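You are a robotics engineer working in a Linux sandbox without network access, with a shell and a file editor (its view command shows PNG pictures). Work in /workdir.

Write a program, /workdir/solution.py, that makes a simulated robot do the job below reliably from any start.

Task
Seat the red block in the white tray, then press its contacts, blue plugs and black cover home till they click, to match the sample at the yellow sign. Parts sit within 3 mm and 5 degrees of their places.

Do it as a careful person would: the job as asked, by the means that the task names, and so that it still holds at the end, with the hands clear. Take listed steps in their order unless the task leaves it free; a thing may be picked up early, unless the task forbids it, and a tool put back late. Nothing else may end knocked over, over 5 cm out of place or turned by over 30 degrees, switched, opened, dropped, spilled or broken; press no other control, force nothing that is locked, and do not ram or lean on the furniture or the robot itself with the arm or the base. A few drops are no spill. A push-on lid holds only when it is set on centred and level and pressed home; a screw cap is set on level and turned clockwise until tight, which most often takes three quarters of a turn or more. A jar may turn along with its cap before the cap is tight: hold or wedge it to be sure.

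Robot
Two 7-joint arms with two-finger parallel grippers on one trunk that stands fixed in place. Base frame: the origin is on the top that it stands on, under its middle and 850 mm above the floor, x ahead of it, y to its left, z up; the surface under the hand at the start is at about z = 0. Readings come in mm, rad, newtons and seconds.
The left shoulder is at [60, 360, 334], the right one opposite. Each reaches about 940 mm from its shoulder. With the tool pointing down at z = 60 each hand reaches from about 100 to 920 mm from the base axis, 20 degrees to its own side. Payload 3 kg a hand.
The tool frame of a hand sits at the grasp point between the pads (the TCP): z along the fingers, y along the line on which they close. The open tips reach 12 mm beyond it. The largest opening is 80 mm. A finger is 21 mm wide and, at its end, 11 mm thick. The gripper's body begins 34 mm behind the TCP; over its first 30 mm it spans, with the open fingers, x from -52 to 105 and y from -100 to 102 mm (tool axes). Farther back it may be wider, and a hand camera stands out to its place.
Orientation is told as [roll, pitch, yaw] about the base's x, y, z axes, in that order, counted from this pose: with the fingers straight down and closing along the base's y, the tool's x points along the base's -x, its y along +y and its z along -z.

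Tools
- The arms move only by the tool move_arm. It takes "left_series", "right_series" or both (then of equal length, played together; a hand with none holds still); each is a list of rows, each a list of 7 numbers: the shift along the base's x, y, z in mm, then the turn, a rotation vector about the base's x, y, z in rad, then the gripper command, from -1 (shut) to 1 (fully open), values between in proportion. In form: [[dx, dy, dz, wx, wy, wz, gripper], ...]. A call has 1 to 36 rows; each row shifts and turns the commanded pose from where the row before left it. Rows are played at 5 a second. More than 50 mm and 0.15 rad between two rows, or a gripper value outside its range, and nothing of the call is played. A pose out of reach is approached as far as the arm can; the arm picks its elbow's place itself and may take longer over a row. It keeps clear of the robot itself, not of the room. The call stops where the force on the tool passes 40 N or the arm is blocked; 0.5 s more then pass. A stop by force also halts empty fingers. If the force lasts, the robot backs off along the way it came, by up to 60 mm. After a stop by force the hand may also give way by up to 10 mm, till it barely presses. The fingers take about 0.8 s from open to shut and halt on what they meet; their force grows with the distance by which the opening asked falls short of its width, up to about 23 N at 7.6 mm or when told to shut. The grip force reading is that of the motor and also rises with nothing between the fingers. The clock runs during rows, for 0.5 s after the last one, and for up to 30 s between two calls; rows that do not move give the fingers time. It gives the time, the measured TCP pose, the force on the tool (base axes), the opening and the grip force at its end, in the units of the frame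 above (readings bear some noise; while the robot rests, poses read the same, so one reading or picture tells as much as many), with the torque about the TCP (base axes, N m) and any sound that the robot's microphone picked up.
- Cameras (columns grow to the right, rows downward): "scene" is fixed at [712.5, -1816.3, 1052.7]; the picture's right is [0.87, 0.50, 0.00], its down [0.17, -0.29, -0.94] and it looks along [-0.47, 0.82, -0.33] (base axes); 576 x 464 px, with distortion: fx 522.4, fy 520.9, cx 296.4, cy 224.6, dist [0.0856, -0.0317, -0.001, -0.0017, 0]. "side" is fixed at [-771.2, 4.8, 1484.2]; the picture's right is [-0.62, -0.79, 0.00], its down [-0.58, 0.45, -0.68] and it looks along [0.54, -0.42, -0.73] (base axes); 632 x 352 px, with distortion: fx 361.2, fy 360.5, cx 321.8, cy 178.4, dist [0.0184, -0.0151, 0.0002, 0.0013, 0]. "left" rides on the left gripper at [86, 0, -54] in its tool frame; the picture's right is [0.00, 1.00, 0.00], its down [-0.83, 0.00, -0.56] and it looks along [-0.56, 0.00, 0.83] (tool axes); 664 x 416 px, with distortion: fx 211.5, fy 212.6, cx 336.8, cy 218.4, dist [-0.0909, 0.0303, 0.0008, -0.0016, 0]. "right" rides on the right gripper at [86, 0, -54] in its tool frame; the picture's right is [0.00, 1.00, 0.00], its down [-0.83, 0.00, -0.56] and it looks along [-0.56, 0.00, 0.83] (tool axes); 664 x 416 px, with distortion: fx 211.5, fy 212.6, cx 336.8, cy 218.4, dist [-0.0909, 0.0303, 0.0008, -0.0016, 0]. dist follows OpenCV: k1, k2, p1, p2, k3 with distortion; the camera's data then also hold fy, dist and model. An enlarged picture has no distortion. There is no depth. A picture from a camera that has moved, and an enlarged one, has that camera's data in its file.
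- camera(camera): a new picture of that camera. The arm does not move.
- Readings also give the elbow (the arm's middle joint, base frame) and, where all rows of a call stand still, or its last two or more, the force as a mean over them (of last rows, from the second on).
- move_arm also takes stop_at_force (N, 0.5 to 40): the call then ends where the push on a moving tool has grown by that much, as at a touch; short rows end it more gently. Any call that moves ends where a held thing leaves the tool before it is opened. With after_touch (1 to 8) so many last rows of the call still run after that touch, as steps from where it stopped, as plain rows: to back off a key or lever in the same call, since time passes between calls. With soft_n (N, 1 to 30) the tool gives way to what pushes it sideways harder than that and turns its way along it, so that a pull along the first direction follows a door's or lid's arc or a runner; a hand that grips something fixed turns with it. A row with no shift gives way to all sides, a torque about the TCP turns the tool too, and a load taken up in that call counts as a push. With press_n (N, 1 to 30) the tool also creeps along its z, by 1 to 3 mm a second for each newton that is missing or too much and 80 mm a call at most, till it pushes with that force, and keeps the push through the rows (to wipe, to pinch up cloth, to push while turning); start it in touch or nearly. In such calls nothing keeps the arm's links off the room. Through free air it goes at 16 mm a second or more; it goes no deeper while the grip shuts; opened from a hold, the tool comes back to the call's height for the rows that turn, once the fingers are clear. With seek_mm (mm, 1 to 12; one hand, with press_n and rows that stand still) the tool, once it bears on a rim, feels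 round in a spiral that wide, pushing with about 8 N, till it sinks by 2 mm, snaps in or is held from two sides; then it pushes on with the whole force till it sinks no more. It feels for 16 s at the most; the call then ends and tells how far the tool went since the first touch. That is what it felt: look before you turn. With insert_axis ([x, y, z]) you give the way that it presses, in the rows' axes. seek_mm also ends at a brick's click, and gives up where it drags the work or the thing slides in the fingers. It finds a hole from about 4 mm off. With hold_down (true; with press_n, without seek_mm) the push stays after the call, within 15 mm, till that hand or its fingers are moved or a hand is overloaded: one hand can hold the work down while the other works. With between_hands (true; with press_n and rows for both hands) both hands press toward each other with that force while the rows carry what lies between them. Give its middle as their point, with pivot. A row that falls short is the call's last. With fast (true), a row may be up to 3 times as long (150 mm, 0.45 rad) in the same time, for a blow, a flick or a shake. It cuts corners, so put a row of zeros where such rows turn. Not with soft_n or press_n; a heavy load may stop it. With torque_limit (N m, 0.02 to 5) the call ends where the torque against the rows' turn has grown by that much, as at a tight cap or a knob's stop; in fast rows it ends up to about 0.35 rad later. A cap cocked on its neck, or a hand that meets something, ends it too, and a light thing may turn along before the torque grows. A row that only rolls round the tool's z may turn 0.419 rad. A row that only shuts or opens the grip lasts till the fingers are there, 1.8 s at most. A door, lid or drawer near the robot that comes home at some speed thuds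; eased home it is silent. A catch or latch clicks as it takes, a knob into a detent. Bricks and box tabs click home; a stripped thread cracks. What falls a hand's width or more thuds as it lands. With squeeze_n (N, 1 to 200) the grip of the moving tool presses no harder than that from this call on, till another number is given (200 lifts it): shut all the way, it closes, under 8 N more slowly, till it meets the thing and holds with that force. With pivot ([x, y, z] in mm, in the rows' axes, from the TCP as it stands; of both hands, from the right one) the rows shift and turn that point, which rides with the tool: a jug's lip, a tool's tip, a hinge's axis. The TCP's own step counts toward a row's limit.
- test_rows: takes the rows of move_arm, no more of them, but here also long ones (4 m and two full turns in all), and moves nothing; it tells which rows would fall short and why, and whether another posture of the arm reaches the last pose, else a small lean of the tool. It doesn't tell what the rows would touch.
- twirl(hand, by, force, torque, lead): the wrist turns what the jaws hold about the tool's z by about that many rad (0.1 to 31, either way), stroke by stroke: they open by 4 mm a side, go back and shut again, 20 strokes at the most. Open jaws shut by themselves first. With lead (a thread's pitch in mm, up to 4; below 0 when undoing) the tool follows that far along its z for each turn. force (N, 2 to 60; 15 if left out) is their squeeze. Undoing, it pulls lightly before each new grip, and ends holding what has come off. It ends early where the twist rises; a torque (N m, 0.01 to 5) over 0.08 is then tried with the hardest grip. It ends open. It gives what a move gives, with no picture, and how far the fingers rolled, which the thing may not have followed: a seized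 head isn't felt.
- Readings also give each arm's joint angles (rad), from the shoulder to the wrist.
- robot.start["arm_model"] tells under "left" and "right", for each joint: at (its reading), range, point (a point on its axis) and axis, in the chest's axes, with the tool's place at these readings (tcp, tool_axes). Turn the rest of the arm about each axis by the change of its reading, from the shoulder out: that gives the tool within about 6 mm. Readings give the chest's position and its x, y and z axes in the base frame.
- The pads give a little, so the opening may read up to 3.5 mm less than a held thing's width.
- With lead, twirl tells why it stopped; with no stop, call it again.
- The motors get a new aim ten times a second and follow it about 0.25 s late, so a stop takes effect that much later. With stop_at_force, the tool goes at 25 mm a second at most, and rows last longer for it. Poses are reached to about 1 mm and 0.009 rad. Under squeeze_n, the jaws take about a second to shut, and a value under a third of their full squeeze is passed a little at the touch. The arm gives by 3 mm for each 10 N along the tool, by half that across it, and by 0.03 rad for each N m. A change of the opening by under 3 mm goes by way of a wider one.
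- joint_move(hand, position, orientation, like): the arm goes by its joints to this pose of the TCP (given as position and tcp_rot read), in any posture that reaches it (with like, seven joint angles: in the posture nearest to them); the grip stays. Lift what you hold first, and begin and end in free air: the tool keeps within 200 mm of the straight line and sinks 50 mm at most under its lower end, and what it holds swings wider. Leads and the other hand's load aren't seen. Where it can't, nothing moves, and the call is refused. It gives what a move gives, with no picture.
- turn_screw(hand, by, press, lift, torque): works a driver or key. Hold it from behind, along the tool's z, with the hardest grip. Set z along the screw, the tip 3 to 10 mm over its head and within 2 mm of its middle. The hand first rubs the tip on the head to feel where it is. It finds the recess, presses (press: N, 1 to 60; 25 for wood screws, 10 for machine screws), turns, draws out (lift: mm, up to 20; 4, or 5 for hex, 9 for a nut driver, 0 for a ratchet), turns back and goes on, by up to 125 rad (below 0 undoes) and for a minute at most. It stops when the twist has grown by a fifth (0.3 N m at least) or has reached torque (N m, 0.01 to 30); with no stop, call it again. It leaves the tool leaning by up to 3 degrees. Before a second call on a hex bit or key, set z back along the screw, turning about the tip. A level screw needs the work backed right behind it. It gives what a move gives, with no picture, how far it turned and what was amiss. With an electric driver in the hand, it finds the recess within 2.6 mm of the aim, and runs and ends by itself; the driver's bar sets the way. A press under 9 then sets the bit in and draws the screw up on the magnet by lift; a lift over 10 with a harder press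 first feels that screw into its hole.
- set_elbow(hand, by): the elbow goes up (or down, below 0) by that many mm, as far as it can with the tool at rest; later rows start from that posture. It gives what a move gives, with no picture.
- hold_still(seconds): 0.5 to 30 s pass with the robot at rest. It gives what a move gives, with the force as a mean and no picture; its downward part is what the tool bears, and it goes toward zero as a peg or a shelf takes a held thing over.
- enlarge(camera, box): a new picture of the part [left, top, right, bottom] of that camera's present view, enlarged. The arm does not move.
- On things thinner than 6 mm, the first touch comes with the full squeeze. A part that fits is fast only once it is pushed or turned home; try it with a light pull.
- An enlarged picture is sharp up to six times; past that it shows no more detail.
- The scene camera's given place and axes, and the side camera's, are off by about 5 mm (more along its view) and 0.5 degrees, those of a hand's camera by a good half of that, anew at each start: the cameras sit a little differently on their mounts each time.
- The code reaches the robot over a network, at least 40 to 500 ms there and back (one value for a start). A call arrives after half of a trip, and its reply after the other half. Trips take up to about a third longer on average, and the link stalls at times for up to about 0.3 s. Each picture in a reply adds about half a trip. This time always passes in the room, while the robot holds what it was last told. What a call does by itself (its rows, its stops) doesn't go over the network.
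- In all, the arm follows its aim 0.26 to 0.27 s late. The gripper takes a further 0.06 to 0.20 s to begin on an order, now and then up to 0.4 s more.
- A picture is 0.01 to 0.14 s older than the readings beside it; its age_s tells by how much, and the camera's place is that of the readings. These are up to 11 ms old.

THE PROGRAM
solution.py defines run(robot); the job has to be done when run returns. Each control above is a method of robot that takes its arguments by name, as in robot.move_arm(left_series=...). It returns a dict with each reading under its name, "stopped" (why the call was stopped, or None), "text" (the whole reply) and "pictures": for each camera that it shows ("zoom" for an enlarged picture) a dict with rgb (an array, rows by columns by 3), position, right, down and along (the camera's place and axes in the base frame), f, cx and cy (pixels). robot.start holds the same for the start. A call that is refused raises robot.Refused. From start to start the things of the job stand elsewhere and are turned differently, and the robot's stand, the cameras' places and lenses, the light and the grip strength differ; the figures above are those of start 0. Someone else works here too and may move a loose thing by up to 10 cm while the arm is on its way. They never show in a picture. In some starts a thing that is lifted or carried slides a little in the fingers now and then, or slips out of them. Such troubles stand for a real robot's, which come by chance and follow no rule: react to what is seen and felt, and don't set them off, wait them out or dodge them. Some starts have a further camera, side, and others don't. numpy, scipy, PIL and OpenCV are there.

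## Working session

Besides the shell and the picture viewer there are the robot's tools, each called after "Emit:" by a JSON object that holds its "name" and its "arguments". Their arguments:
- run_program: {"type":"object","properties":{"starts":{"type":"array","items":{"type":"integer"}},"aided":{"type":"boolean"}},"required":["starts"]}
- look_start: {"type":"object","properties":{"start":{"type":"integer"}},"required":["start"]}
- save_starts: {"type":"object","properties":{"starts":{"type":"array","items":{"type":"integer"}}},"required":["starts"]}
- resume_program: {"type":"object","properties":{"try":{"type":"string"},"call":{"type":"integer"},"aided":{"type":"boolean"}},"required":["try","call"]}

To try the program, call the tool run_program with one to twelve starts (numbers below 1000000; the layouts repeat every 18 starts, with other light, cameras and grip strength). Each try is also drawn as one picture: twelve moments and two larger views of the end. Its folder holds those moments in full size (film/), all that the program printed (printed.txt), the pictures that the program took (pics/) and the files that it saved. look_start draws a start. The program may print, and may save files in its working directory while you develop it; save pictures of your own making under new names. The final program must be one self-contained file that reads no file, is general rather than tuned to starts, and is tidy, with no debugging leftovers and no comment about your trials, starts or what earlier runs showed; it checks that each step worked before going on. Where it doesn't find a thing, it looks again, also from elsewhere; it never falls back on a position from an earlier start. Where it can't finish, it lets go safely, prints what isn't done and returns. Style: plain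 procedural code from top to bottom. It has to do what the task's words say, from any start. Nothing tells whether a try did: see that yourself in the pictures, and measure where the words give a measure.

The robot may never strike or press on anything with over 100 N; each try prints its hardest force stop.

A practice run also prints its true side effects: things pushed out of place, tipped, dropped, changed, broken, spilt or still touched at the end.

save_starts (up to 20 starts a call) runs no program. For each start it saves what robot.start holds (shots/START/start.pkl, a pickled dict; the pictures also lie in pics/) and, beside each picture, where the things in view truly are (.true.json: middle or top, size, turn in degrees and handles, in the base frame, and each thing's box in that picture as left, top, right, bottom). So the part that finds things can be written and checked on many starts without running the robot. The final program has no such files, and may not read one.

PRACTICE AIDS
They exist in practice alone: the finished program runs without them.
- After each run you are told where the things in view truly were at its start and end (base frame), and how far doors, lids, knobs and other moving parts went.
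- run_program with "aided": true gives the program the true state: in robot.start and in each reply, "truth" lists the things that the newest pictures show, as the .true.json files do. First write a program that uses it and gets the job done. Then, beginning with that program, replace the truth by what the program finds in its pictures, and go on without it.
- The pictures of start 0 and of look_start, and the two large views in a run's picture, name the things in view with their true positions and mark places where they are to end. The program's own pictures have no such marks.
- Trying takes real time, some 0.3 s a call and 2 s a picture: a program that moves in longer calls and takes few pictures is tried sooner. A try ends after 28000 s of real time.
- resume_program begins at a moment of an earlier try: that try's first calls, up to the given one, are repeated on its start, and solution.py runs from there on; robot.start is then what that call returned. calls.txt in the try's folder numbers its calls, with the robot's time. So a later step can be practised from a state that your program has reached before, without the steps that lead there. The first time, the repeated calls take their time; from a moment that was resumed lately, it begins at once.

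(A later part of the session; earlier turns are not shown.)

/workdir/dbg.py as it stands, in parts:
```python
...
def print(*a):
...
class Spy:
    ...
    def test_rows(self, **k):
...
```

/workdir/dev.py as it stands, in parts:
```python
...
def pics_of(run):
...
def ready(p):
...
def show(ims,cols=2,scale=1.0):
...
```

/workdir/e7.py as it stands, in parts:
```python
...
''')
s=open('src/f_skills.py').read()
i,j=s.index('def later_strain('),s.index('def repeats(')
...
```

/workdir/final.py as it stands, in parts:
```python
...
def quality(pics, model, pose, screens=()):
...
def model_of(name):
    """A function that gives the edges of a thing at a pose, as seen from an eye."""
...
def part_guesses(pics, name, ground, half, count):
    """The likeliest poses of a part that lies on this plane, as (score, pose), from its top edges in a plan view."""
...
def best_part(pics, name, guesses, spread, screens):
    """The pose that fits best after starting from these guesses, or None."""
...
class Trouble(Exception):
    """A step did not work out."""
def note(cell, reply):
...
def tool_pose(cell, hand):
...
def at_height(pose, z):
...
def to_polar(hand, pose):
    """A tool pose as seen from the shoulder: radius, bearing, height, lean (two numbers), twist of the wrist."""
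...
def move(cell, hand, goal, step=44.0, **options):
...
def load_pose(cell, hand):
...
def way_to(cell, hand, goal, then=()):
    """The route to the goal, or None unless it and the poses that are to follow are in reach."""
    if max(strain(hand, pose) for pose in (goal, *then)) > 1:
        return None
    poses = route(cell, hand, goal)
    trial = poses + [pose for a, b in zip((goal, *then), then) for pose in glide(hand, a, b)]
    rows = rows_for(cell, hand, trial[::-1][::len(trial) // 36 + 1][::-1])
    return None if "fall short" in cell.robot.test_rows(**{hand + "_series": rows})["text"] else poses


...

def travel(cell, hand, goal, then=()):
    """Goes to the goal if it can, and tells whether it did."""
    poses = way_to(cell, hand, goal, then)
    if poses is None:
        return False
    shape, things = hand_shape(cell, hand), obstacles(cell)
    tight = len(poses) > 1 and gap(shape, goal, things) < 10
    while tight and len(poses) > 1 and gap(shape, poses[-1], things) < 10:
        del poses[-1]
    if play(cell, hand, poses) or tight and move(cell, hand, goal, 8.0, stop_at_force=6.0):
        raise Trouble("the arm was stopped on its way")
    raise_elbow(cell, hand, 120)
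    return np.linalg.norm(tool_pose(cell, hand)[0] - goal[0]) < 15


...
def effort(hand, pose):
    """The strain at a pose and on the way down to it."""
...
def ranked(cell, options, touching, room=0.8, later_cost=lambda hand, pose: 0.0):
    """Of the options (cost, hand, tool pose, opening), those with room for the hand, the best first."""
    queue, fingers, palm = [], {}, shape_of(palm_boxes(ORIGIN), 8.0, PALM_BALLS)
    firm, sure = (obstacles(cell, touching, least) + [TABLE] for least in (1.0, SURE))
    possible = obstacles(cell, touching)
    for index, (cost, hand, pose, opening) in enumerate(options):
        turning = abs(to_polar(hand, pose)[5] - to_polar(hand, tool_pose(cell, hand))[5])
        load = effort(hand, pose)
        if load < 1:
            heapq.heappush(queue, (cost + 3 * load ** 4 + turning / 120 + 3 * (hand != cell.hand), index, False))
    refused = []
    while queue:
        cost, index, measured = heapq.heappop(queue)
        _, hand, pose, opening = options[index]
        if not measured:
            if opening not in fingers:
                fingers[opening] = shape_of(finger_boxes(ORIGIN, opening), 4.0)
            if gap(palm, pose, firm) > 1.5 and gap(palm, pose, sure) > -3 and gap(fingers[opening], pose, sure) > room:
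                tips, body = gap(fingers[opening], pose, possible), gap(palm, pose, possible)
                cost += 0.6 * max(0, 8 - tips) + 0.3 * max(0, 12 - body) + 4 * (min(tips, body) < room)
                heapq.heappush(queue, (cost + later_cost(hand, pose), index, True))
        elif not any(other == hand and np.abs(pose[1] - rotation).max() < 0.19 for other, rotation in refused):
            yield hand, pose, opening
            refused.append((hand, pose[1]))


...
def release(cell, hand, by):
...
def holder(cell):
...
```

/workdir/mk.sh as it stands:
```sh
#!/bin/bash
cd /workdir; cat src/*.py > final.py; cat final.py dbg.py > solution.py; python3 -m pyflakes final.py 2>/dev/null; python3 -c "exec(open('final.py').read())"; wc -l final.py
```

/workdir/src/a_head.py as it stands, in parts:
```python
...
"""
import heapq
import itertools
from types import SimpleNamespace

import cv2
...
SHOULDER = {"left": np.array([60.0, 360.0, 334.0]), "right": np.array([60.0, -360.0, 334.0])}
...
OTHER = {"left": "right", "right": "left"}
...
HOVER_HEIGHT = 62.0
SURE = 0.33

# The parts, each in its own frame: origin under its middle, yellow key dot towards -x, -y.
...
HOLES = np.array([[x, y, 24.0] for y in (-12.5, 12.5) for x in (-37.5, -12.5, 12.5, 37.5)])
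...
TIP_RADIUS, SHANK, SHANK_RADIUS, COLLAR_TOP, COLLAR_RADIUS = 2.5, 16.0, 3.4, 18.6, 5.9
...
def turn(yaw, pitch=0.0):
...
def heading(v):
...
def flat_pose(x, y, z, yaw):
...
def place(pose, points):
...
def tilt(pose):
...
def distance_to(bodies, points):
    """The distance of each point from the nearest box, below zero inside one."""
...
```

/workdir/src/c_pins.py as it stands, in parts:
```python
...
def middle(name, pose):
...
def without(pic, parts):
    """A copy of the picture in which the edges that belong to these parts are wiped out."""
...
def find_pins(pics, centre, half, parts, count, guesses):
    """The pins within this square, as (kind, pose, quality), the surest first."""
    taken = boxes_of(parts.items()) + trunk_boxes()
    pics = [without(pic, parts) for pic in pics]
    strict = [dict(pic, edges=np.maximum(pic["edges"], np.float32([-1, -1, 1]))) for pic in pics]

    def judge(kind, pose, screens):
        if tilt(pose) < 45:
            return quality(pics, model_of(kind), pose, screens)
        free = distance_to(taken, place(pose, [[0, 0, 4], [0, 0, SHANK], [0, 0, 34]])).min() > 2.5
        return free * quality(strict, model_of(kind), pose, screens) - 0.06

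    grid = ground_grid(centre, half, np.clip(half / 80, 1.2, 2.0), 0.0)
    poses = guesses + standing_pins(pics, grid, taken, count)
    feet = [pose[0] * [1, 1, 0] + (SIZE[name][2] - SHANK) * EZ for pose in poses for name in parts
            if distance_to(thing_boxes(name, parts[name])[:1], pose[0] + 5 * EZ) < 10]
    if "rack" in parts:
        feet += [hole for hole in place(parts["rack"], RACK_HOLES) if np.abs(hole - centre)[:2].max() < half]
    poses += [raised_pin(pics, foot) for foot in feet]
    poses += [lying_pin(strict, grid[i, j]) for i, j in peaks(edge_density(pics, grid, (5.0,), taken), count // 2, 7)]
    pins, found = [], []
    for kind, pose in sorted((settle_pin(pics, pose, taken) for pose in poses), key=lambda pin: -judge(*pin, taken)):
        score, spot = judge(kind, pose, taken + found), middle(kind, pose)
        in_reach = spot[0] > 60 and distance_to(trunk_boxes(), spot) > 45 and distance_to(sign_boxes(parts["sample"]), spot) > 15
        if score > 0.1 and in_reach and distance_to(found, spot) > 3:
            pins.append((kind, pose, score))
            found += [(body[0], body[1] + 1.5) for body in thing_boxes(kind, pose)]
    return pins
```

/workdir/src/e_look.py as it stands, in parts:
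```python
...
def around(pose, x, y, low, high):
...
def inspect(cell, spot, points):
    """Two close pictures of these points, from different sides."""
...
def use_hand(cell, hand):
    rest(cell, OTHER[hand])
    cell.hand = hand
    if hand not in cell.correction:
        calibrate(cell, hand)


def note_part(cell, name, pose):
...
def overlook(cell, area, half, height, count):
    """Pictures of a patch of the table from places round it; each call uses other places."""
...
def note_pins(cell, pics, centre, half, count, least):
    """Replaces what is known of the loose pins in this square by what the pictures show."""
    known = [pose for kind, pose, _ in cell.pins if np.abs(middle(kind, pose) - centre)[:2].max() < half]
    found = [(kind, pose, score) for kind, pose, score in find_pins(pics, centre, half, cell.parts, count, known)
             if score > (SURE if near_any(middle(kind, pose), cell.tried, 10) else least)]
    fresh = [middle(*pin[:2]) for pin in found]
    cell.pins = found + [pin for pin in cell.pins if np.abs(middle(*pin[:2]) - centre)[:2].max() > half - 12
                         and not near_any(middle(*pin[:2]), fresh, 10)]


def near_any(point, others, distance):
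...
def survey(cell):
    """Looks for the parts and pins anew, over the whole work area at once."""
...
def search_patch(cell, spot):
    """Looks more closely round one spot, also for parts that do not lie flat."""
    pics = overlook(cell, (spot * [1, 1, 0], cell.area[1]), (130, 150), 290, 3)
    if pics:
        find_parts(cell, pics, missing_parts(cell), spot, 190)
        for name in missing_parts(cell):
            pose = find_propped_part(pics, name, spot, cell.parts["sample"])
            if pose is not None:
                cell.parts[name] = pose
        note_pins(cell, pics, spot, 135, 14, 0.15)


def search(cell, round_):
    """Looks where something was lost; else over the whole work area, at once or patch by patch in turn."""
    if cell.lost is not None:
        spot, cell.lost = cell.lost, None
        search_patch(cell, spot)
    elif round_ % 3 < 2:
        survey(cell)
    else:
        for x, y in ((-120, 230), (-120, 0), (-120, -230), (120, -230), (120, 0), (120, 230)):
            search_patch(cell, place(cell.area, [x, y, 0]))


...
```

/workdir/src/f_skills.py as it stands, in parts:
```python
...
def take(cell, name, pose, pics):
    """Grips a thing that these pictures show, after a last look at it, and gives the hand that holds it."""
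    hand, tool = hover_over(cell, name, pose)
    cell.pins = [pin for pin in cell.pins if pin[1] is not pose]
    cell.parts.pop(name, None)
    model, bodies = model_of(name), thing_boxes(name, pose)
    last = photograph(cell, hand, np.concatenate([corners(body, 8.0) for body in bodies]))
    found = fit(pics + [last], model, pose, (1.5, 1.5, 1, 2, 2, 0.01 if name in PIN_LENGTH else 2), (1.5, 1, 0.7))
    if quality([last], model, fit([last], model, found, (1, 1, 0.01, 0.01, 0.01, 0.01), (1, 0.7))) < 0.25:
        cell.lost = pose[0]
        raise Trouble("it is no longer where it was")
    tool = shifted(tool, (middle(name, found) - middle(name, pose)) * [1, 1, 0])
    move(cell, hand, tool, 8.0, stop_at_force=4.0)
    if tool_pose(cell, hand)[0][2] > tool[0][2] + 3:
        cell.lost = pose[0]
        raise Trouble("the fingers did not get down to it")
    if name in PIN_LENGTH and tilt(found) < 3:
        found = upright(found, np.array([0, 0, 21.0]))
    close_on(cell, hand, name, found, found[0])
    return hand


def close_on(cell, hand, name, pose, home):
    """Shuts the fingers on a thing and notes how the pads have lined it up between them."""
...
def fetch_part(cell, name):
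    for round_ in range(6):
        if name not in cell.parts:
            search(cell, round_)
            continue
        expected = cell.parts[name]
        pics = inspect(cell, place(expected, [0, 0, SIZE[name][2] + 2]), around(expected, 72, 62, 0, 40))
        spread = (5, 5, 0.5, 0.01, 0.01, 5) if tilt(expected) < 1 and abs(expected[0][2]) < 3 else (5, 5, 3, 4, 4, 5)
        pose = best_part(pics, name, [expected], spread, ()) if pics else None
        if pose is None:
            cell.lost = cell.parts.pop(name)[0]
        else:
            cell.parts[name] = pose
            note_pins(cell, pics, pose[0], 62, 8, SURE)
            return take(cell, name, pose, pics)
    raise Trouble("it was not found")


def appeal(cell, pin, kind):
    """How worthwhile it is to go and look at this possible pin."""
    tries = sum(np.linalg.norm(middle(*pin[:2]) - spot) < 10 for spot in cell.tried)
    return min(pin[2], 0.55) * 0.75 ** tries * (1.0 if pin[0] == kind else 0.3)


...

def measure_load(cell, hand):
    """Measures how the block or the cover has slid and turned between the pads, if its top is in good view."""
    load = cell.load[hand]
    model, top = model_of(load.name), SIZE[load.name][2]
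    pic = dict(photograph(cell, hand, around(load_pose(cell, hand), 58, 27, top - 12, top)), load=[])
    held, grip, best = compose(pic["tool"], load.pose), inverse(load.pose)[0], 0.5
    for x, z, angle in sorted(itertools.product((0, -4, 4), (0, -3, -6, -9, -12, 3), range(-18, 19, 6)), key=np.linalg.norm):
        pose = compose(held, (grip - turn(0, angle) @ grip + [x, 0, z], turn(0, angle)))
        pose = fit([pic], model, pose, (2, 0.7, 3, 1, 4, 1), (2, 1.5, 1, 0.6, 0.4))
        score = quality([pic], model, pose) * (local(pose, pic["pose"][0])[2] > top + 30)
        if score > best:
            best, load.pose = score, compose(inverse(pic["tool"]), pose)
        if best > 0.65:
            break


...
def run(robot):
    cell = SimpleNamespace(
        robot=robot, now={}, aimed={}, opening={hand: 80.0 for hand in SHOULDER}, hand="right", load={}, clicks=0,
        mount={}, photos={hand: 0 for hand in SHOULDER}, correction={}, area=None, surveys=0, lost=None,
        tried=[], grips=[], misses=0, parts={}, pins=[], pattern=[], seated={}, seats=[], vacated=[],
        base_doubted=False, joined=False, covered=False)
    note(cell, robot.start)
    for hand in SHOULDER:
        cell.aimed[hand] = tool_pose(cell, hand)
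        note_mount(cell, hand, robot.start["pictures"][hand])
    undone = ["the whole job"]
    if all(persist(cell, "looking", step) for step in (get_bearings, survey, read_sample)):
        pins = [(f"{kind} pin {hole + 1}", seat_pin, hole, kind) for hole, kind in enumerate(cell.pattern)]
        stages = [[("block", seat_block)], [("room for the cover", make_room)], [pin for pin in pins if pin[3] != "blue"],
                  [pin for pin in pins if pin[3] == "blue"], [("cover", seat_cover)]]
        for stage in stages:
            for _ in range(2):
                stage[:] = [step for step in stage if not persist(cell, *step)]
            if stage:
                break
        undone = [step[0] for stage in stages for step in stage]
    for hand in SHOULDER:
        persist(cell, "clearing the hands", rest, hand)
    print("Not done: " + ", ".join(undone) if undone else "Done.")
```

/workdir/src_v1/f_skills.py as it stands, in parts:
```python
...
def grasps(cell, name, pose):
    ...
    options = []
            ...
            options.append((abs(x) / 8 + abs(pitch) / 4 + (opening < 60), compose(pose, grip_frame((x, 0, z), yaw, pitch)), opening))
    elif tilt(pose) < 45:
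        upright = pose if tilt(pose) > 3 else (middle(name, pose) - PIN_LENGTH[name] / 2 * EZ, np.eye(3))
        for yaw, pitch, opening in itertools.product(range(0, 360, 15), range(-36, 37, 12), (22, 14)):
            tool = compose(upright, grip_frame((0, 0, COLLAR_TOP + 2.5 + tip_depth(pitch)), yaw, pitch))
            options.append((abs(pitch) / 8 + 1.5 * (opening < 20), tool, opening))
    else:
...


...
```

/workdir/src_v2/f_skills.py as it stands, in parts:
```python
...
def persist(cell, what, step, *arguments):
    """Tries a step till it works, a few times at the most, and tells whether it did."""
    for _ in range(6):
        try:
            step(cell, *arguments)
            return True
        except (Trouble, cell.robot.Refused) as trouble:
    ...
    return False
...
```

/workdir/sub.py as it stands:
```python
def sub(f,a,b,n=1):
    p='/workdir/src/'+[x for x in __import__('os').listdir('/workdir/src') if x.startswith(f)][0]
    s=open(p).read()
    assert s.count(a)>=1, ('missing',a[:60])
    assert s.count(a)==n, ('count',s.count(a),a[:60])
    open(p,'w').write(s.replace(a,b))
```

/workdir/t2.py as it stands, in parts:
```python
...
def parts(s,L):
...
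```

```bash
cd /workdir && cp -r src src_022 && cat > e8.py <<'EOF'
from sub import sub
# ghosts
sub('c', '''    pics = [without(pic, parts) for pic in pics]
    strict =''', '''    whole, pics = pics, [without(pic, parts) for pic in pics]
    strict =''')
sub('c', '''        if tilt(pose) < 45:
            return quality(pics, model_of(kind), pose, screens)
        free = distance_to(taken, place(pose, [[0, 0, 4], [0, 0, SHANK], [0, 0, 34]])).min() > 2.5
        return free * quality(strict, model_of(kind), pose, screens) - 0.06
''', '''        if tilt(pose) < 45:
            return min(quality(views, model_of(kind), pose, screens) for views in (pics, whole))
        free = distance_to(taken, place(pose, [[0, 0, 4], [0, 0, SHANK], [0, 0, 34]])).min() > 2.5
        return free * quality(strict, model_of(kind), pose, screens) - 0.06
''')
sub('c', '''        if score > 0.1 and in_reach and distance_to(found, spot) > 3:
''', '''        if score > 0.1 and in_reach and distance_to(found, spot) > (3 if score > CERTAIN else 15):
''')
sub('a', 'SURE = 0.33\n', 'SURE, CERTAIN = 0.33, 0.43\n')
sub('a', 'import itertools\n', 'import itertools\nimport re\n')
# way_to
sub('d', '''    """The route to the goal, or None unless it and the poses that are to follow are in reach."""''',
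 '''    """The route to the goal, or None unless it and the poses that are to follow are in reach.

    A shortfall on leaving the present place does not count, since every route begins like that.
    """''')
sub('d', '''    return None if "fall short" in cell.robot.test_rows(**{hand + "_series": rows})["text"] else poses
''', '''    short = re.search(r"fall short\\D*([\\d, ]*)", cell.robot.test_rows(**{hand + "_series": rows})["text"])
    return poses if not short or len(poses) > 3 and short[1].strip() in ("1", "2", "1, 2") else None
''')
sub('d', '''def travel(cell, hand, goal, then=()):''', '''def unwind(cell, hand):
    """Brings an arm back to its plain posture when its upper arm has wound round its own axis."""
    joints, side = cell.now[hand + "_joint angles"], -np.sign(SHOULDER[hand][1])
    if abs(joints[2]) < 1.2:
        return
    move(cell, hand, at_height(cell.aimed[hand], 240.0))
    _, bearing, _, _, _, twist = np.radians(to_polar(hand, tool_pose(cell, hand)))
    plain = [side * bearing, joints[1] * np.cos(joints[2]), 0, joints[3], 0, joints[5], -side * twist - np.pi / 4]
    with contextlib.suppress(cell.robot.Refused):
        note(cell, cell.robot.joint_move(hand=hand, position=list(cell.now[hand + "_position"]),
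                                         orientation=list(cell.now[hand + "_tcp_rot"]), like=list(map(float, plain))))
    cell.aimed[hand] = tool_pose(cell, hand)


def travel(cell, hand, goal, then=()):''')
sub('a', 'import heapq\n', 'import contextlib\nimport heapq\n')
sub('d', '''        load = effort(hand, pose)
        if load < 1:
            heapq.heappush(queue, (cost + 3 * load ** 4 + turning / 120 + 3 * (hand != cell.hand), index, False))
''', '''        load, crossing = effort(hand, pose), max(0, 270 - np.linalg.norm((pose[0] - SHOULDER[OTHER[hand]])[:2]))
        if load < 1:
            heapq.heappush(queue, (cost + 3 * load ** 4 + turning / 120 + crossing / 15 + 3 * (hand != cell.hand), index, False))
''')
sub('e', '''    cell.hand = hand
    if hand not in''', '''    cell.hand = hand
    unwind(cell, hand)
    if hand not in''')
# searching
sub('e', 'near_any(middle(kind, pose), cell.tried, 10)', 'near_any(middle(kind, pose), cell.in_vain, 10)')
sub('e', '''    pics = overlook(cell, (spot * [1, 1, 0], cell.area[1]), (130, 150), 290, 3)
    if pics:
        find_parts''', '''    for hand in sorted(SHOULDER, key=lambda hand: hand != cell.hand):
        use_hand(cell, hand)
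        pics = overlook(cell, (spot * [1, 1, 0], cell.area[1]), (130, 150), 290, 3)
        if pics:
            break
    if pics:
        find_parts''')
sub('e', '''def search(cell, round_):
    """Looks where something was lost; else over the whole work area, at once or patch by patch in turn."""
    if cell.lost is not None:
        spot, cell.lost = cell.lost, None
        search_patch(cell, spot)
    elif round_ % 3 < 2:
        survey(cell)
    else:
''', '''def search(cell):
    """Looks where something was lost; else over the whole work area, at once or patch by patch in turn."""
    if cell.lost is not None:
        spot, cell.lost = cell.lost, None
        return search_patch(cell, spot)
    cell.searches += 1
    if cell.searches > 9:
        raise Trouble("it was not found")
    if cell.searches % 3:
        survey(cell)
    else:
''')
sub('f', '''    for round_ in range(6):
        if name not in cell.parts:
            search(cell, round_)
''', '''    for _ in range(6):
        if name not in cell.parts:
            search(cell)
''')
a=open('src/f_skills.py').read(); i=a.index('def appeal'); j=a.index('def measure_load')
a=a[:i]+'''def visits(pin, spots):
    return sum(np.linalg.norm(middle(*pin[:2]) - spot) < 10 for spot in spots)


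def appeal(cell, pin, kind):
    """How worthwhile it is to go and look at this possible pin."""
    return min(pin[2], 0.55) * 0.6 ** visits(pin, cell.in_vain) * (1.0 if pin[0] == kind else 0.3)


def fetch_pin(cell, kind):
    while True:
        choice = [pin for pin in cell.pins if appeal(cell, pin, kind) > (0.2 if cell.searches < 2 else 0.12)]
        if not choice or cell.lost is not None:
            search(cell)
            continue
        spot = middle(*max(choice, key=lambda pin: appeal(cell, pin, kind) * 0.8 ** visits(pin, cell.tried))[:2])
        cell.tried.append(spot)
        pics = inspect(cell, spot, around((spot, np.eye(3)), 42, 42, -spot[2], 46 - spot[2]))
        if pics:
            note_pins(cell, pics, spot, 40, 6, SURE if cell.searches < 3 else 0.26)
            for name, pose, _ in cell.pins:
                if name == kind and np.linalg.norm(middle(kind, pose) - spot) < 25:
                    return take(cell, kind, pose, pics)
        cell.in_vain.append(spot)


'''+a[j:]
open('src/f_skills.py','w').write(a)
sub('f', '''    close_on(cell, hand, name, found, found[0])
    return hand''', '''    close_on(cell, hand, name, found, found[0])
    cell.searches = 0
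    return hand''')
sub('f', "tried=[], grips=[]", "searches=0, tried=[], in_vain=[], grips=[]")
EOF
python3 e8.py && ./mk.sh && grep -v photo runs/022_start203/trace.txt | sed -n 38,110p | cut -c1-220; cat runs/022_start203/printed.txt
```

```text
1553 final.py
  85.4   play r 1  <531.3 -89.1 22.5|4.3 0.2 0.0> err [-0.2  0.1 -0.1] F [-0.8  0.5 -0.6] w 49.70 e-34 [ 284. -271.  556.] 
  85.4  closed <-41.9 -0.0 23.2|-0.0 0.3 0.0> 49.70
  90.8   play r 21  <412.2 29.9 105.3|131.8 -0.2 -0.3> err [-0.  -0.4 -0.7] F [ 0.  -0.1 -1.4] w 49.70 e-94 [ 248. -292.  592.] 
  90.8  base pic14 <464.9 61.8 -1.0|132.0 0.0 0.0> 0.93
  92.4   play r 2  <493.2 30.2 85.7|131.9 -0.4 0.1> err [ 0.1 -0.4 -1.3] F [ 0.1 -0.3 -2.1] w 49.70 e-100 [ 289. -288.  558.] 
  92.4  held <-43.5 0.3 22.5|0.3 0.1 -0.1>
  94.8   play r 5 5.0 <494.2 30.1 49.4|132.4 -0.2 -0.3> err [-0.2  0.3 -0.1] F [-0.6 -0.2 -2.2] w 49.70 e-102 [ 304. -279.  536.] 
  94.8  lower -0.05
  96.3   play r 8 7.0 <494.2 29.7 45.1|132.4 -0.2 -0.2> err [-0.2 -0.1 11.4] F [ 0.7  0.5 -1.9] w 49.70 e-102 [ 306. -277.  530.] ['stopped in row 4 (right hand): the force on the tool changed by as muc']
  96.3  lower 8.65
  97.6   play r 7 9.0 <494.1 29.7 43.9|132.4 0.1 -0.2> err [-0.3 -0.1 11. ] F [-0.9 -0.7 -2. ] w 49.70 e-104 [ 307. -277.  533.] ['stopped in row 4 (right hand): the force on the tool changed by as muc']
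  97.6  lower 7.45
 115.8   play r 2  <493.2 27.8 37.6|136.3 -0.2 -0.1> err [-0.9 -1.9 -6.3] F [ 0.  -0.2 -1.6] w 49.70 e-105 [ 310. -278.  528.] ['the right tool went since the first touch: [-0.7, -1.7, 0.2]', 'stopped in row 2 (right han
 115.8  feel ['the right tool went since the first touch: [-0.7, -1.7, 0.2]', 'stopped in row 2 (right hand): it sank and bears again, or is held from two sides; the commanded pose is now the measured one']
 116.9   play r 1  <493.2 27.9 37.3|136.3 -0.2 -0.1> err [ 0.   0.1 -0.3] F [ 0.5  0.3 -0.9] w 58.80 e-105 [ 310. -278.  528.] 
 119.8   play r 5  <430.9 12.3 161.1|140.7 0.0 -0.2> err [ 0.6 -0.8 -0. ] F [0.7 0.7 1.1] w 58.80 e-73 [ 214. -309.  619.] 
 121.4   play r 3  <507.2 106.4 160.4|140.7 -0.2 0.3> err [ 0.8  0.5 -0.7] F [0.7 0.4 0.6] w 58.80 e-99 [ 287. -266.  551.] 
 121.4  best_part [pic16,pic17] block None None
 121.4 PRINT block: it does not sit flat in the tray
 121.4 == seat_block real 307 cpu 41
 121.4 == search_patch [464.9  61.8  14. ] real 307 cpu 41
 125.1   play r 13  <395.7 187.1 213.1|53.5 17.7 -0.3> err [-0.3 -0.1  0.9] F [-0.1  0.4  0. ] w 58.80 e-58 [ 237. -183.  542.] 
 127.6   play r 7  <610.9 37.8 209.9|53.6 19.8 0.2> err [ 1.  -0.7 -0.1] F [0.1 0.7 0. ] w 58.80 e-27 [ 303. -218.  502.] 
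 129.4   play r 4  <476.9 63.4 229.0|53.4 5.1 -0.4> err [-0.7  0.3  0.1] F [ 1.  -0.8  0.4] w 58.80 e-40 [ 209. -266.  608.] 
 129.4  best_part [pic18,pic19,pic20] block None None
 129.4  find_part [pic18,pic19,pic20] block None None
 129.4  propped [pic18,pic19,pic20] block <461.4 58.1 14.3|136.1 -0.2 0.2> 0.90
 129.4  find_pins [pic18,pic19,pic20] g[391.5  32.9  20.4   0.8]:0.77 g[356.2  56.5  20.7   1. ]:0.77 s[437.2 -12.5  20.4   0.7]:0.56 s[387.5  41.3  22.3   0.8]:0.20 s[389.8  75.5  21.1   0.7]:0.21 s[401.9  30.5  21.4   
 160.8   play r 2  <507.3 19.8 162.8|54.3 0.0 0.2> err [-0.7  0.4  1.3] F [-0.6  1.1 -0.1] w 58.80 e-47 [ 229. -278.  600.] 
 162.5   play r 3  <410.9 89.8 160.0|54.2 -0.0 -0.1> err [ 0.1  0.1 -1.5] F [ 0.5  0.2 -0.1] w 58.80 e-49 [ 205. -254.  604.] 
 162.5  best_part [pic21,pic22] block <461.6 58.0 15.0|136.2 -0.0 0.0> 0.91
 162.5  find_pins [pic21,pic22] s[424.9  42.   28.2   2.2]:0.41 s[455.3   7.5  20.6   5.2]:0.40 s[413.8  52.8  28.4   3.8]:0.44 s[400.1  68.3  20.3   1.2]:0.45 s[469.   -7.2  29.9   0.8]:0.35 s[443.3  17.7  29.6   1.2]:0
 162.5 PRINT block: there is no room to take it
 162.5 == seat_block real 426 cpu 91
 181.0   play r 1  <414.3 95.0 162.1|48.4 0.0 0.1> err [-0.   0.4 -0. ] F [0.4 0.  0.5] w 58.80 e-50 [ 209. -250.  601.] 
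 183.5   play r 3  <503.3 15.4 161.2|48.3 0.0 0.1> err [-0.6  0.6 -0.9] F [0.1 0.7 0. ] w 58.80 e-43 [ 226. -276.  603.] 
 183.5  best_part [pic23,pic24] block <461.7 58.4 14.6|136.2 -0.1 -0.0> 0.92
 183.5  find_pins [pic23,pic24] s[402.   67.   20.3   2.5]:0.45 s[447.6  13.3  29.5   4.3]:0.42 s[410.3  56.   28.8   3.3]:0.41 s[427.5  37.5  29.5   2. ]:0.40 s[526.   77.1   3.7  95.3]:0.35 s[438.3  25.   21.6   3.3]:0
 183.5 PRINT block: there is no room to take it
 183.5 == seat_block real 467 cpu 107
 199.9   play r 1  <507.7 20.5 161.2|54.2 0.1 0.1> err [-0.6  0.7 -0.6] F [-0.4 -0.2 -0.8] w 58.80 e-48 [ 234. -275.  600.] 
 202.3   play r 3  <412.3 89.9 162.6|54.0 0.1 0.1> err [ 1.4 -0.   0.8] F [ 0.  -0.2 -0.3] w 58.80 e-48 [ 204. -253.  606.] 
 202.3  best_part [pic25,pic26] block <461.7 58.5 14.6|136.2 -0.2 -0.1> 0.91
 202.3  find_pins [pic25,pic26] s[425.4  41.8  28.6   1.8]:0.44 s[447.6  12.8  29.2   7.7]:0.41 s[414.9  52.   28.3   2.6]:0.40 s[402.6  66.4  19.2   3.9]:0.35 s[397.8  57.2   6.7  94.9]:0.23 s[457.    4.7  29.5   1.7]:0
 202.3 PRINT block: there is no room to take it
 202.3 == seat_block real 513 cpu 121
 217.6   play r 1  <415.6 94.3 161.6|48.1 0.0 0.1> err [ 1.1 -0.7 -0.2] F [-0.2  0.7 -0.4] w 58.80 e-52 [ 210. -252.  605.] 
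 219.3   play r 3  <504.6 14.0 162.1|48.2 0.0 0.1> err [ 0.6 -1.1  0.3] F [1.1 0.1 0. ] w 58.80 e-42 [ 226. -276.  604.] 
 219.3  best_part [pic27,pic28] block <461.7 58.3 14.8|136.2 -0.1 0.1> 0.91
 219.3  find_pins [pic27,pic28] s[447.9  12.9  29.4  10.3]:0.47 s[401.9  67.1  20.5   1.2]:0.44 s[416.4  50.3  28.7   3. ]:0.42 s[424.8  40.2  29.8   2.7]:0.33 s[460.3   3.2  22.5   4. ]:0.18 s[401.3  57.    5.4  82.3]:0
 228.7   play r 14  <461.6 58.9 66.9|136.2 0.0 0.2> err [-0.2  0.5  0.6] F [-0.3 -0.6  0.2] w 67.90 e-105 [ 292. -270.  544.] 
 228.7  grasp block <461.7 58.3 14.8|136.2 -0.1 0.1> [right,<461.8 58.4 37.3|136.2 -0.1 0.1>] 68
 230.8   play r 4 4.0 <462.1 58.3 37.6|136.2 0.0 0.2> err [ 0.4 -0.   0.3] F [-0.2  0.2  0.2] w 67.90 e-105 [ 300. -262.  529.] 
 232.6   play r 1  <461.9 58.2 37.2|136.1 0.0 -0.2> err [ 0.  -0.1 -0.2] F [-0.4  0.2  0.3] w 50.10 e-105 [ 300. -262.  529.] 
 232.6  closed <-0.3 0.0 22.7|0.0 0.1 0.0> 50.10
 235.4   play r 5  <395.4 21.2 107.9|132.3 -0.3 0.1> err [-0.5 -0.4  2.1] F [-0.6 -0.3 -1.6] w 50.10 e-84 [ 233. -292.  605.] 
 235.4  base pic30 <461.2 58.5 -1.0|136.3 0.0 -0.0> 0.91
 237.3   play r 4  <460.8 58.4 87.1|136.2 0.0 0.0> err [-0.7  0.1  0.3] F [-0.2 -0.2 -2.7] w 50.10 e-100 [ 280. -275.  559.] 
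 237.3  held <0.2 0.4 22.3|0.0 0.1 0.2>
 239.7   play r 5 5.0 <461.2 59.0 49.2|136.2 0.0 0.0> err [-0.3  0.  -0.1] F [ 0.4  0.5 -2.4] w 50.10 e-102 [ 294. -263.  537.] 
 239.7  lower -0.10
 241.3   play r 8 7.0 <461.1 59.1 44.7|136.2 0.0 0.0> err [-0.4  0.1 11.2] F [ 0.7  0.  -1. ] w 50.10 e-107 [ 299. -265.  536.] ['stopped in row 5 (right hand): the force on the tool changed by as muc']
 241.3  lower 8.40
 243.3   play r 7 9.0 <461.3 58.9 37.1|136.2 0.1 0.1> err [-0.2 -0.1  4.4] F [-0.3  0.2  0.1] w 50.10 e-104 [ 300. -260.  531.] ['stopped in row 7 (right hand): the force on the tool changed by as muc']
 243.3  lower 0.80
 244.4   play r 1  <461.5 59.0 37.2|136.2 -0.2 0.1> err [0.2 0.1 0.1] F [-0.8  0.4 -0.1] w 59.00 e-105 [ 302. -259.  529.] 
 247.2   play r 5  <424.1 13.2 161.2|136.2 -0.1 -0.1> err [ 1.1  0.5 -0. ] F [-0.4 -0.6  0.2] w 59.00 e-66 [ 205. -307.  622.] 
 248.9   play r 3  <505.9 100.0 160.4|136.2 -0.3 0.4> err [-0.1  0.7 -0.8] F [-0.6  0.1  0.6] w 59.00 e-91 [ 279. -266.  557.] 
 248.9  best_part [pic32,pic33] block <461.4 58.9 14.6|136.1 0.2 -0.3> 0.84
 248.9 == clear_cover real 598 cpu 129
 252.9   play r 5  <314.7 83.1 142.9|151.0 0.0 -0.1> err [-1.1 -1.2  0.1] F [0.1 0.5 0.6] w 59.00 e-81 [ 203. -274.  616.] 
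 254.6   play r 3  <372.9 189.6 142.7|151.0 -0.1 0.3> err [-1.3  0.4 -0.1] F [0.7 0.6 0. ] w 59.00 e-104 [ 260. -219.  550.] 
 254.6  best_part [pic34,pic35] cover <341.8 138.6 -1.0|55.6 0.0 -0.0> 0.88
121 block: it does not sit flat in the tray
162 block: there is no room to take it
184 block: there is no room to take it
202 block: there is no room to take it
266 moving the cover aside: it is no longer where it was
564 Done.
real 1274 cpu 216 pics 81 clicks 9
```

```bash
cd /workdir && cat > e9.py <<'EOF'
from sub import sub
sub('f', '''    release(cell, hand, 9.0)
    cell.parts["block"] = seat
    pics = inspect(cell, place(seat, [0, 0, 26]), around(seat, 76, 48, 9, 24))
    found = best_part(pics, "block", [seat], (3, 3, 3, 3, 3, 3), ()) if pics else None
    if found is None or np.abs(place(found, HOLES) - place(seat, HOLES))[:, 2].max() > 2.5:
        cell.lost = cell.parts.pop("block")[0]
        raise Trouble("it does not sit flat in the tray")
    cell.joined = True
    note_part(cell, "block", flat_pose(*found[0][:2], seat[0][2], heading(found[1][:, 0])))
''', '''    left_at = cell.parts["block"] = load_pose(cell, hand)
    release(cell, hand, 9.0)
    pics = inspect(cell, place(left_at, [0, 0, 26]), around(left_at, 80, 56, 9, 24))
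    guesses = [left_at, seat] + [pose for _, pose in part_guesses(pics, "block", seat, 80, 2)] if pics else []
    found = best_part(pics, "block", guesses, (3, 3, 3, 3, 3, 3), ())
    if found is None or np.abs(place(found, HOLES) - place(seat, HOLES))[:, 2].max() > 2.5:
        cell.lost = cell.parts.pop("block")[0]
        raise Trouble("it does not sit flat in the tray")
    cell.joined = True
    note_part(cell, "block", flat_pose(*found[0][:2], seat[0][2], heading(found[1][:, 0])))
''')
sub('f', '''    if not holder(cell):
        pose = cell.parts.get("cover")
''', '''    if not holder(cell):
        if "cover" not in cell.parts:
            search(cell)
        pose = cell.parts.get("cover")
''')
EOF
python3 e9.py && ./mk.sh && cat > t22.py <<'EOF'
from dev import *
P=pics_of('022_start203'); pics=[ready(P[i]) for i in (16,17)]
seat=flat_pose(464.9,61.8,14,132)
t=time.time(); g=part_guesses(pics,'block',seat,80,2); print(time.time()-t,[(s,p[0],heading(p[1][:,0])) for s,p in g])
f=best_part(pics,'block',[seat]+[p for _,p in g],(3,3,3,3,3,3),()); print(f[0],heading(f[1][:,0]),tilt(f),time.time()-t)
P=pics_of('022_start202')
for i in (67,68,69,101): print(i,P[i]['rgb'].shape)
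show([P[i] for i in (67,68,69,101)],2,0.9)
EOF
python3 t22.py; grep -n -E "photo (6[5-9]|10[01]) " runs/022_start202/trace.txt;  grep -n -E "find_pins \[pic(6[5-9]|9[0-9]|1[0-2][0-9])," runs/022_start202/trace.txt | cut -c1-200
```

```text
1556 final.py
0.04891371726989746 [(np.float64(111.57554626464844), array([461.93,  59.12,  14.  ]), np.float64(135.46153846153845)), (np.float64(75.41110229492188), array([444.38,  75.62,  14.  ]), np.float64(135.46153846153845))]
[461.71  58.23  14.83] 136.09069381806964 0.4174534570449454 0.21666359901428223
67 (415, 664, 3)
68 (415, 664, 3)
69 (415, 664, 3)
101 (415, 664, 3)
342: 582.4   photo 65 l settle [-0.5  0.3  0.3]
347: 590.2   photo 66 l settle [-0.7  0.5  0.2]
368: 620.6   photo 67 l settle [-0.2  0.  -0.2]
372: 624.4   photo 68 l settle [0.2 0.5 0.1]
375: 627.3   photo 69 l settle [0.1 0.1 0.7]
571: 930.8   photo 100 r settle [-0.   0.4  0.2]
576: 939.6   photo 101 r settle [0.4 0.1 0.2]
376: 627.3  find_pins [pic67,pic68,pic69] g[ 266.8 -113.8   21.3    0.5]:0.70 s[ 248.9 -340.1   20.6    1.4]:0.46 s[ 326.1 -109.5   25.3    1.9]:0.27 s[ 262.6 -318.8   21.     3.6]:0.23 s[ 270.  -306.
526: 857.8  find_pins [pic90,pic91] s[277.5  24.   21.9   2. ]:0.22 s[297.   23.5  28.8   1.7]:0.21 s[297.2  13.   21.5   2.5]:0.21 s[283.1  13.7  21.5   2.8]:0.16 s[261.4  11.1   5.   96.7]:0.13
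531: 868.3  find_pins [pic92,pic93] g[ 267.1 -113.9   21.     0.3]:0.80 s[ 262.3 -105.2    7.    93. ]:0.19 s[ 293.7 -108.2   21.5    2.9]:0.18
536: 881.4  find_pins [pic94,pic95] b[170.1 -10.8  18.9   0.7]:0.81 s[182.6  -4.3  20.6   1. ]:0.19 s[168.7 -22.8  20.9   2. ]:0.12
541: 893.9  find_pins [pic96,pic97] s[ 268.8 -111.6    5.9   89.7]:0.17 s[ 256.9 -200.9   24.7    2.8]:0.14 s[ 266.5 -121.4   20.3    0.7]:0.18 s[ 253.1 -186.2   21.4    4.4]:0.11 s[ 255.  -158.3   24
546: 905.2  find_pins [pic98,pic99] s[ 249.3 -340.5   22.     1. ]:0.61 s[ 259.6 -343.9   20.9    1.3]:0.21 s[ 245.2 -303.3   24.2    6.5]:0.19
591: 956.0  find_pins [pic102,pic103] g[ 267.2 -113.7   21.4    0.6]:0.78 s[ 290.4 -108.7   21.6    2.2]:0.20 s[252.1 -96.8  20.5   2.8]:0.14
616:1001.2  find_pins [pic106,pic107] b[169.5 -10.8  19.    1. ]:0.82 s[180.3 -10.7  20.3   3. ]:0.23 s[132.1 -25.3  20.8   1.8]:0.12
655:1061.7  find_pins [pic110,pic111,pic112,pic113] s[278.5   3.5   3.9  95. ]:0.16 b[ 271.6 -258.1   27.3    0.9]:0.15 s[ 315.9 -120.3   21.1    2. ]:0.14 s[ 252.7 -261.2   25.2    1. ]:0.14 s[ 232.8
669:1106.4  find_pins [pic114,pic115,pic116,pic117] b[ 271.9 -258.2   27.6    1.9]:0.20 s[436.   42.4  21.2   2.7]:0.18 s[438.2  16.8   2.4  94.9]:0.18 s[436.6  64.6  21.    2. ]:0.19 s[278.8   4.    
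674:1140.7  find_pins [pic118,pic119] b[ 288.1 -274.3    5.7   97.2]:0.16 s[ 274.6 -271.9   21.4    2.4]:0.12
685:1156.4  find_pins [pic120,pic121] s[ 145.4 -101.6    1.6   96.2]:0.15 s[113.3   5.4  21.    1.4]:0.13 s[115.8  77.5   3.8  95.4]:0.13 s[139.1  65.8  21.    1.5]:0.12 s[235.4 -90.2  24.5   0.4]:0.1
703:1171.4  find_pins [pic122,pic123] s[ 173.  -583.    20.9    2.4]:0.33 s[ 157.1 -591.1   21.5    3.1]:0.29 s[ 156.1 -601.9    5.9   93.9]:0.15 s[ 158.2 -570.3   21.6    6.7]:0.26 s[ 162.1 -580.3   
711:1187.7  find_pins [pic124,pic125,pic126] s[ 438.2 -470.     1.6   95.4]:0.18 s[ 438.6 -279.     2.5   92.1]:0.16 s[ 431.  -352.9   -1.2   91.4]:0.16 s[ 418.9 -289.3   29.5    2.3]:0.14 s[ 431.2 -3
719:1207.1  find_pins [pic127,pic128,pic129] s[ 439.8 -281.5   -6.5   94.1]:0.19 s[ 433.9 -263.3   21.     2.2]:0.16 s[435.1 -61.   21.2   2.8]:0.15 s[ 433.9 -279.9   21.     1.2]:0.21 s[ 433.2 -301.2
```

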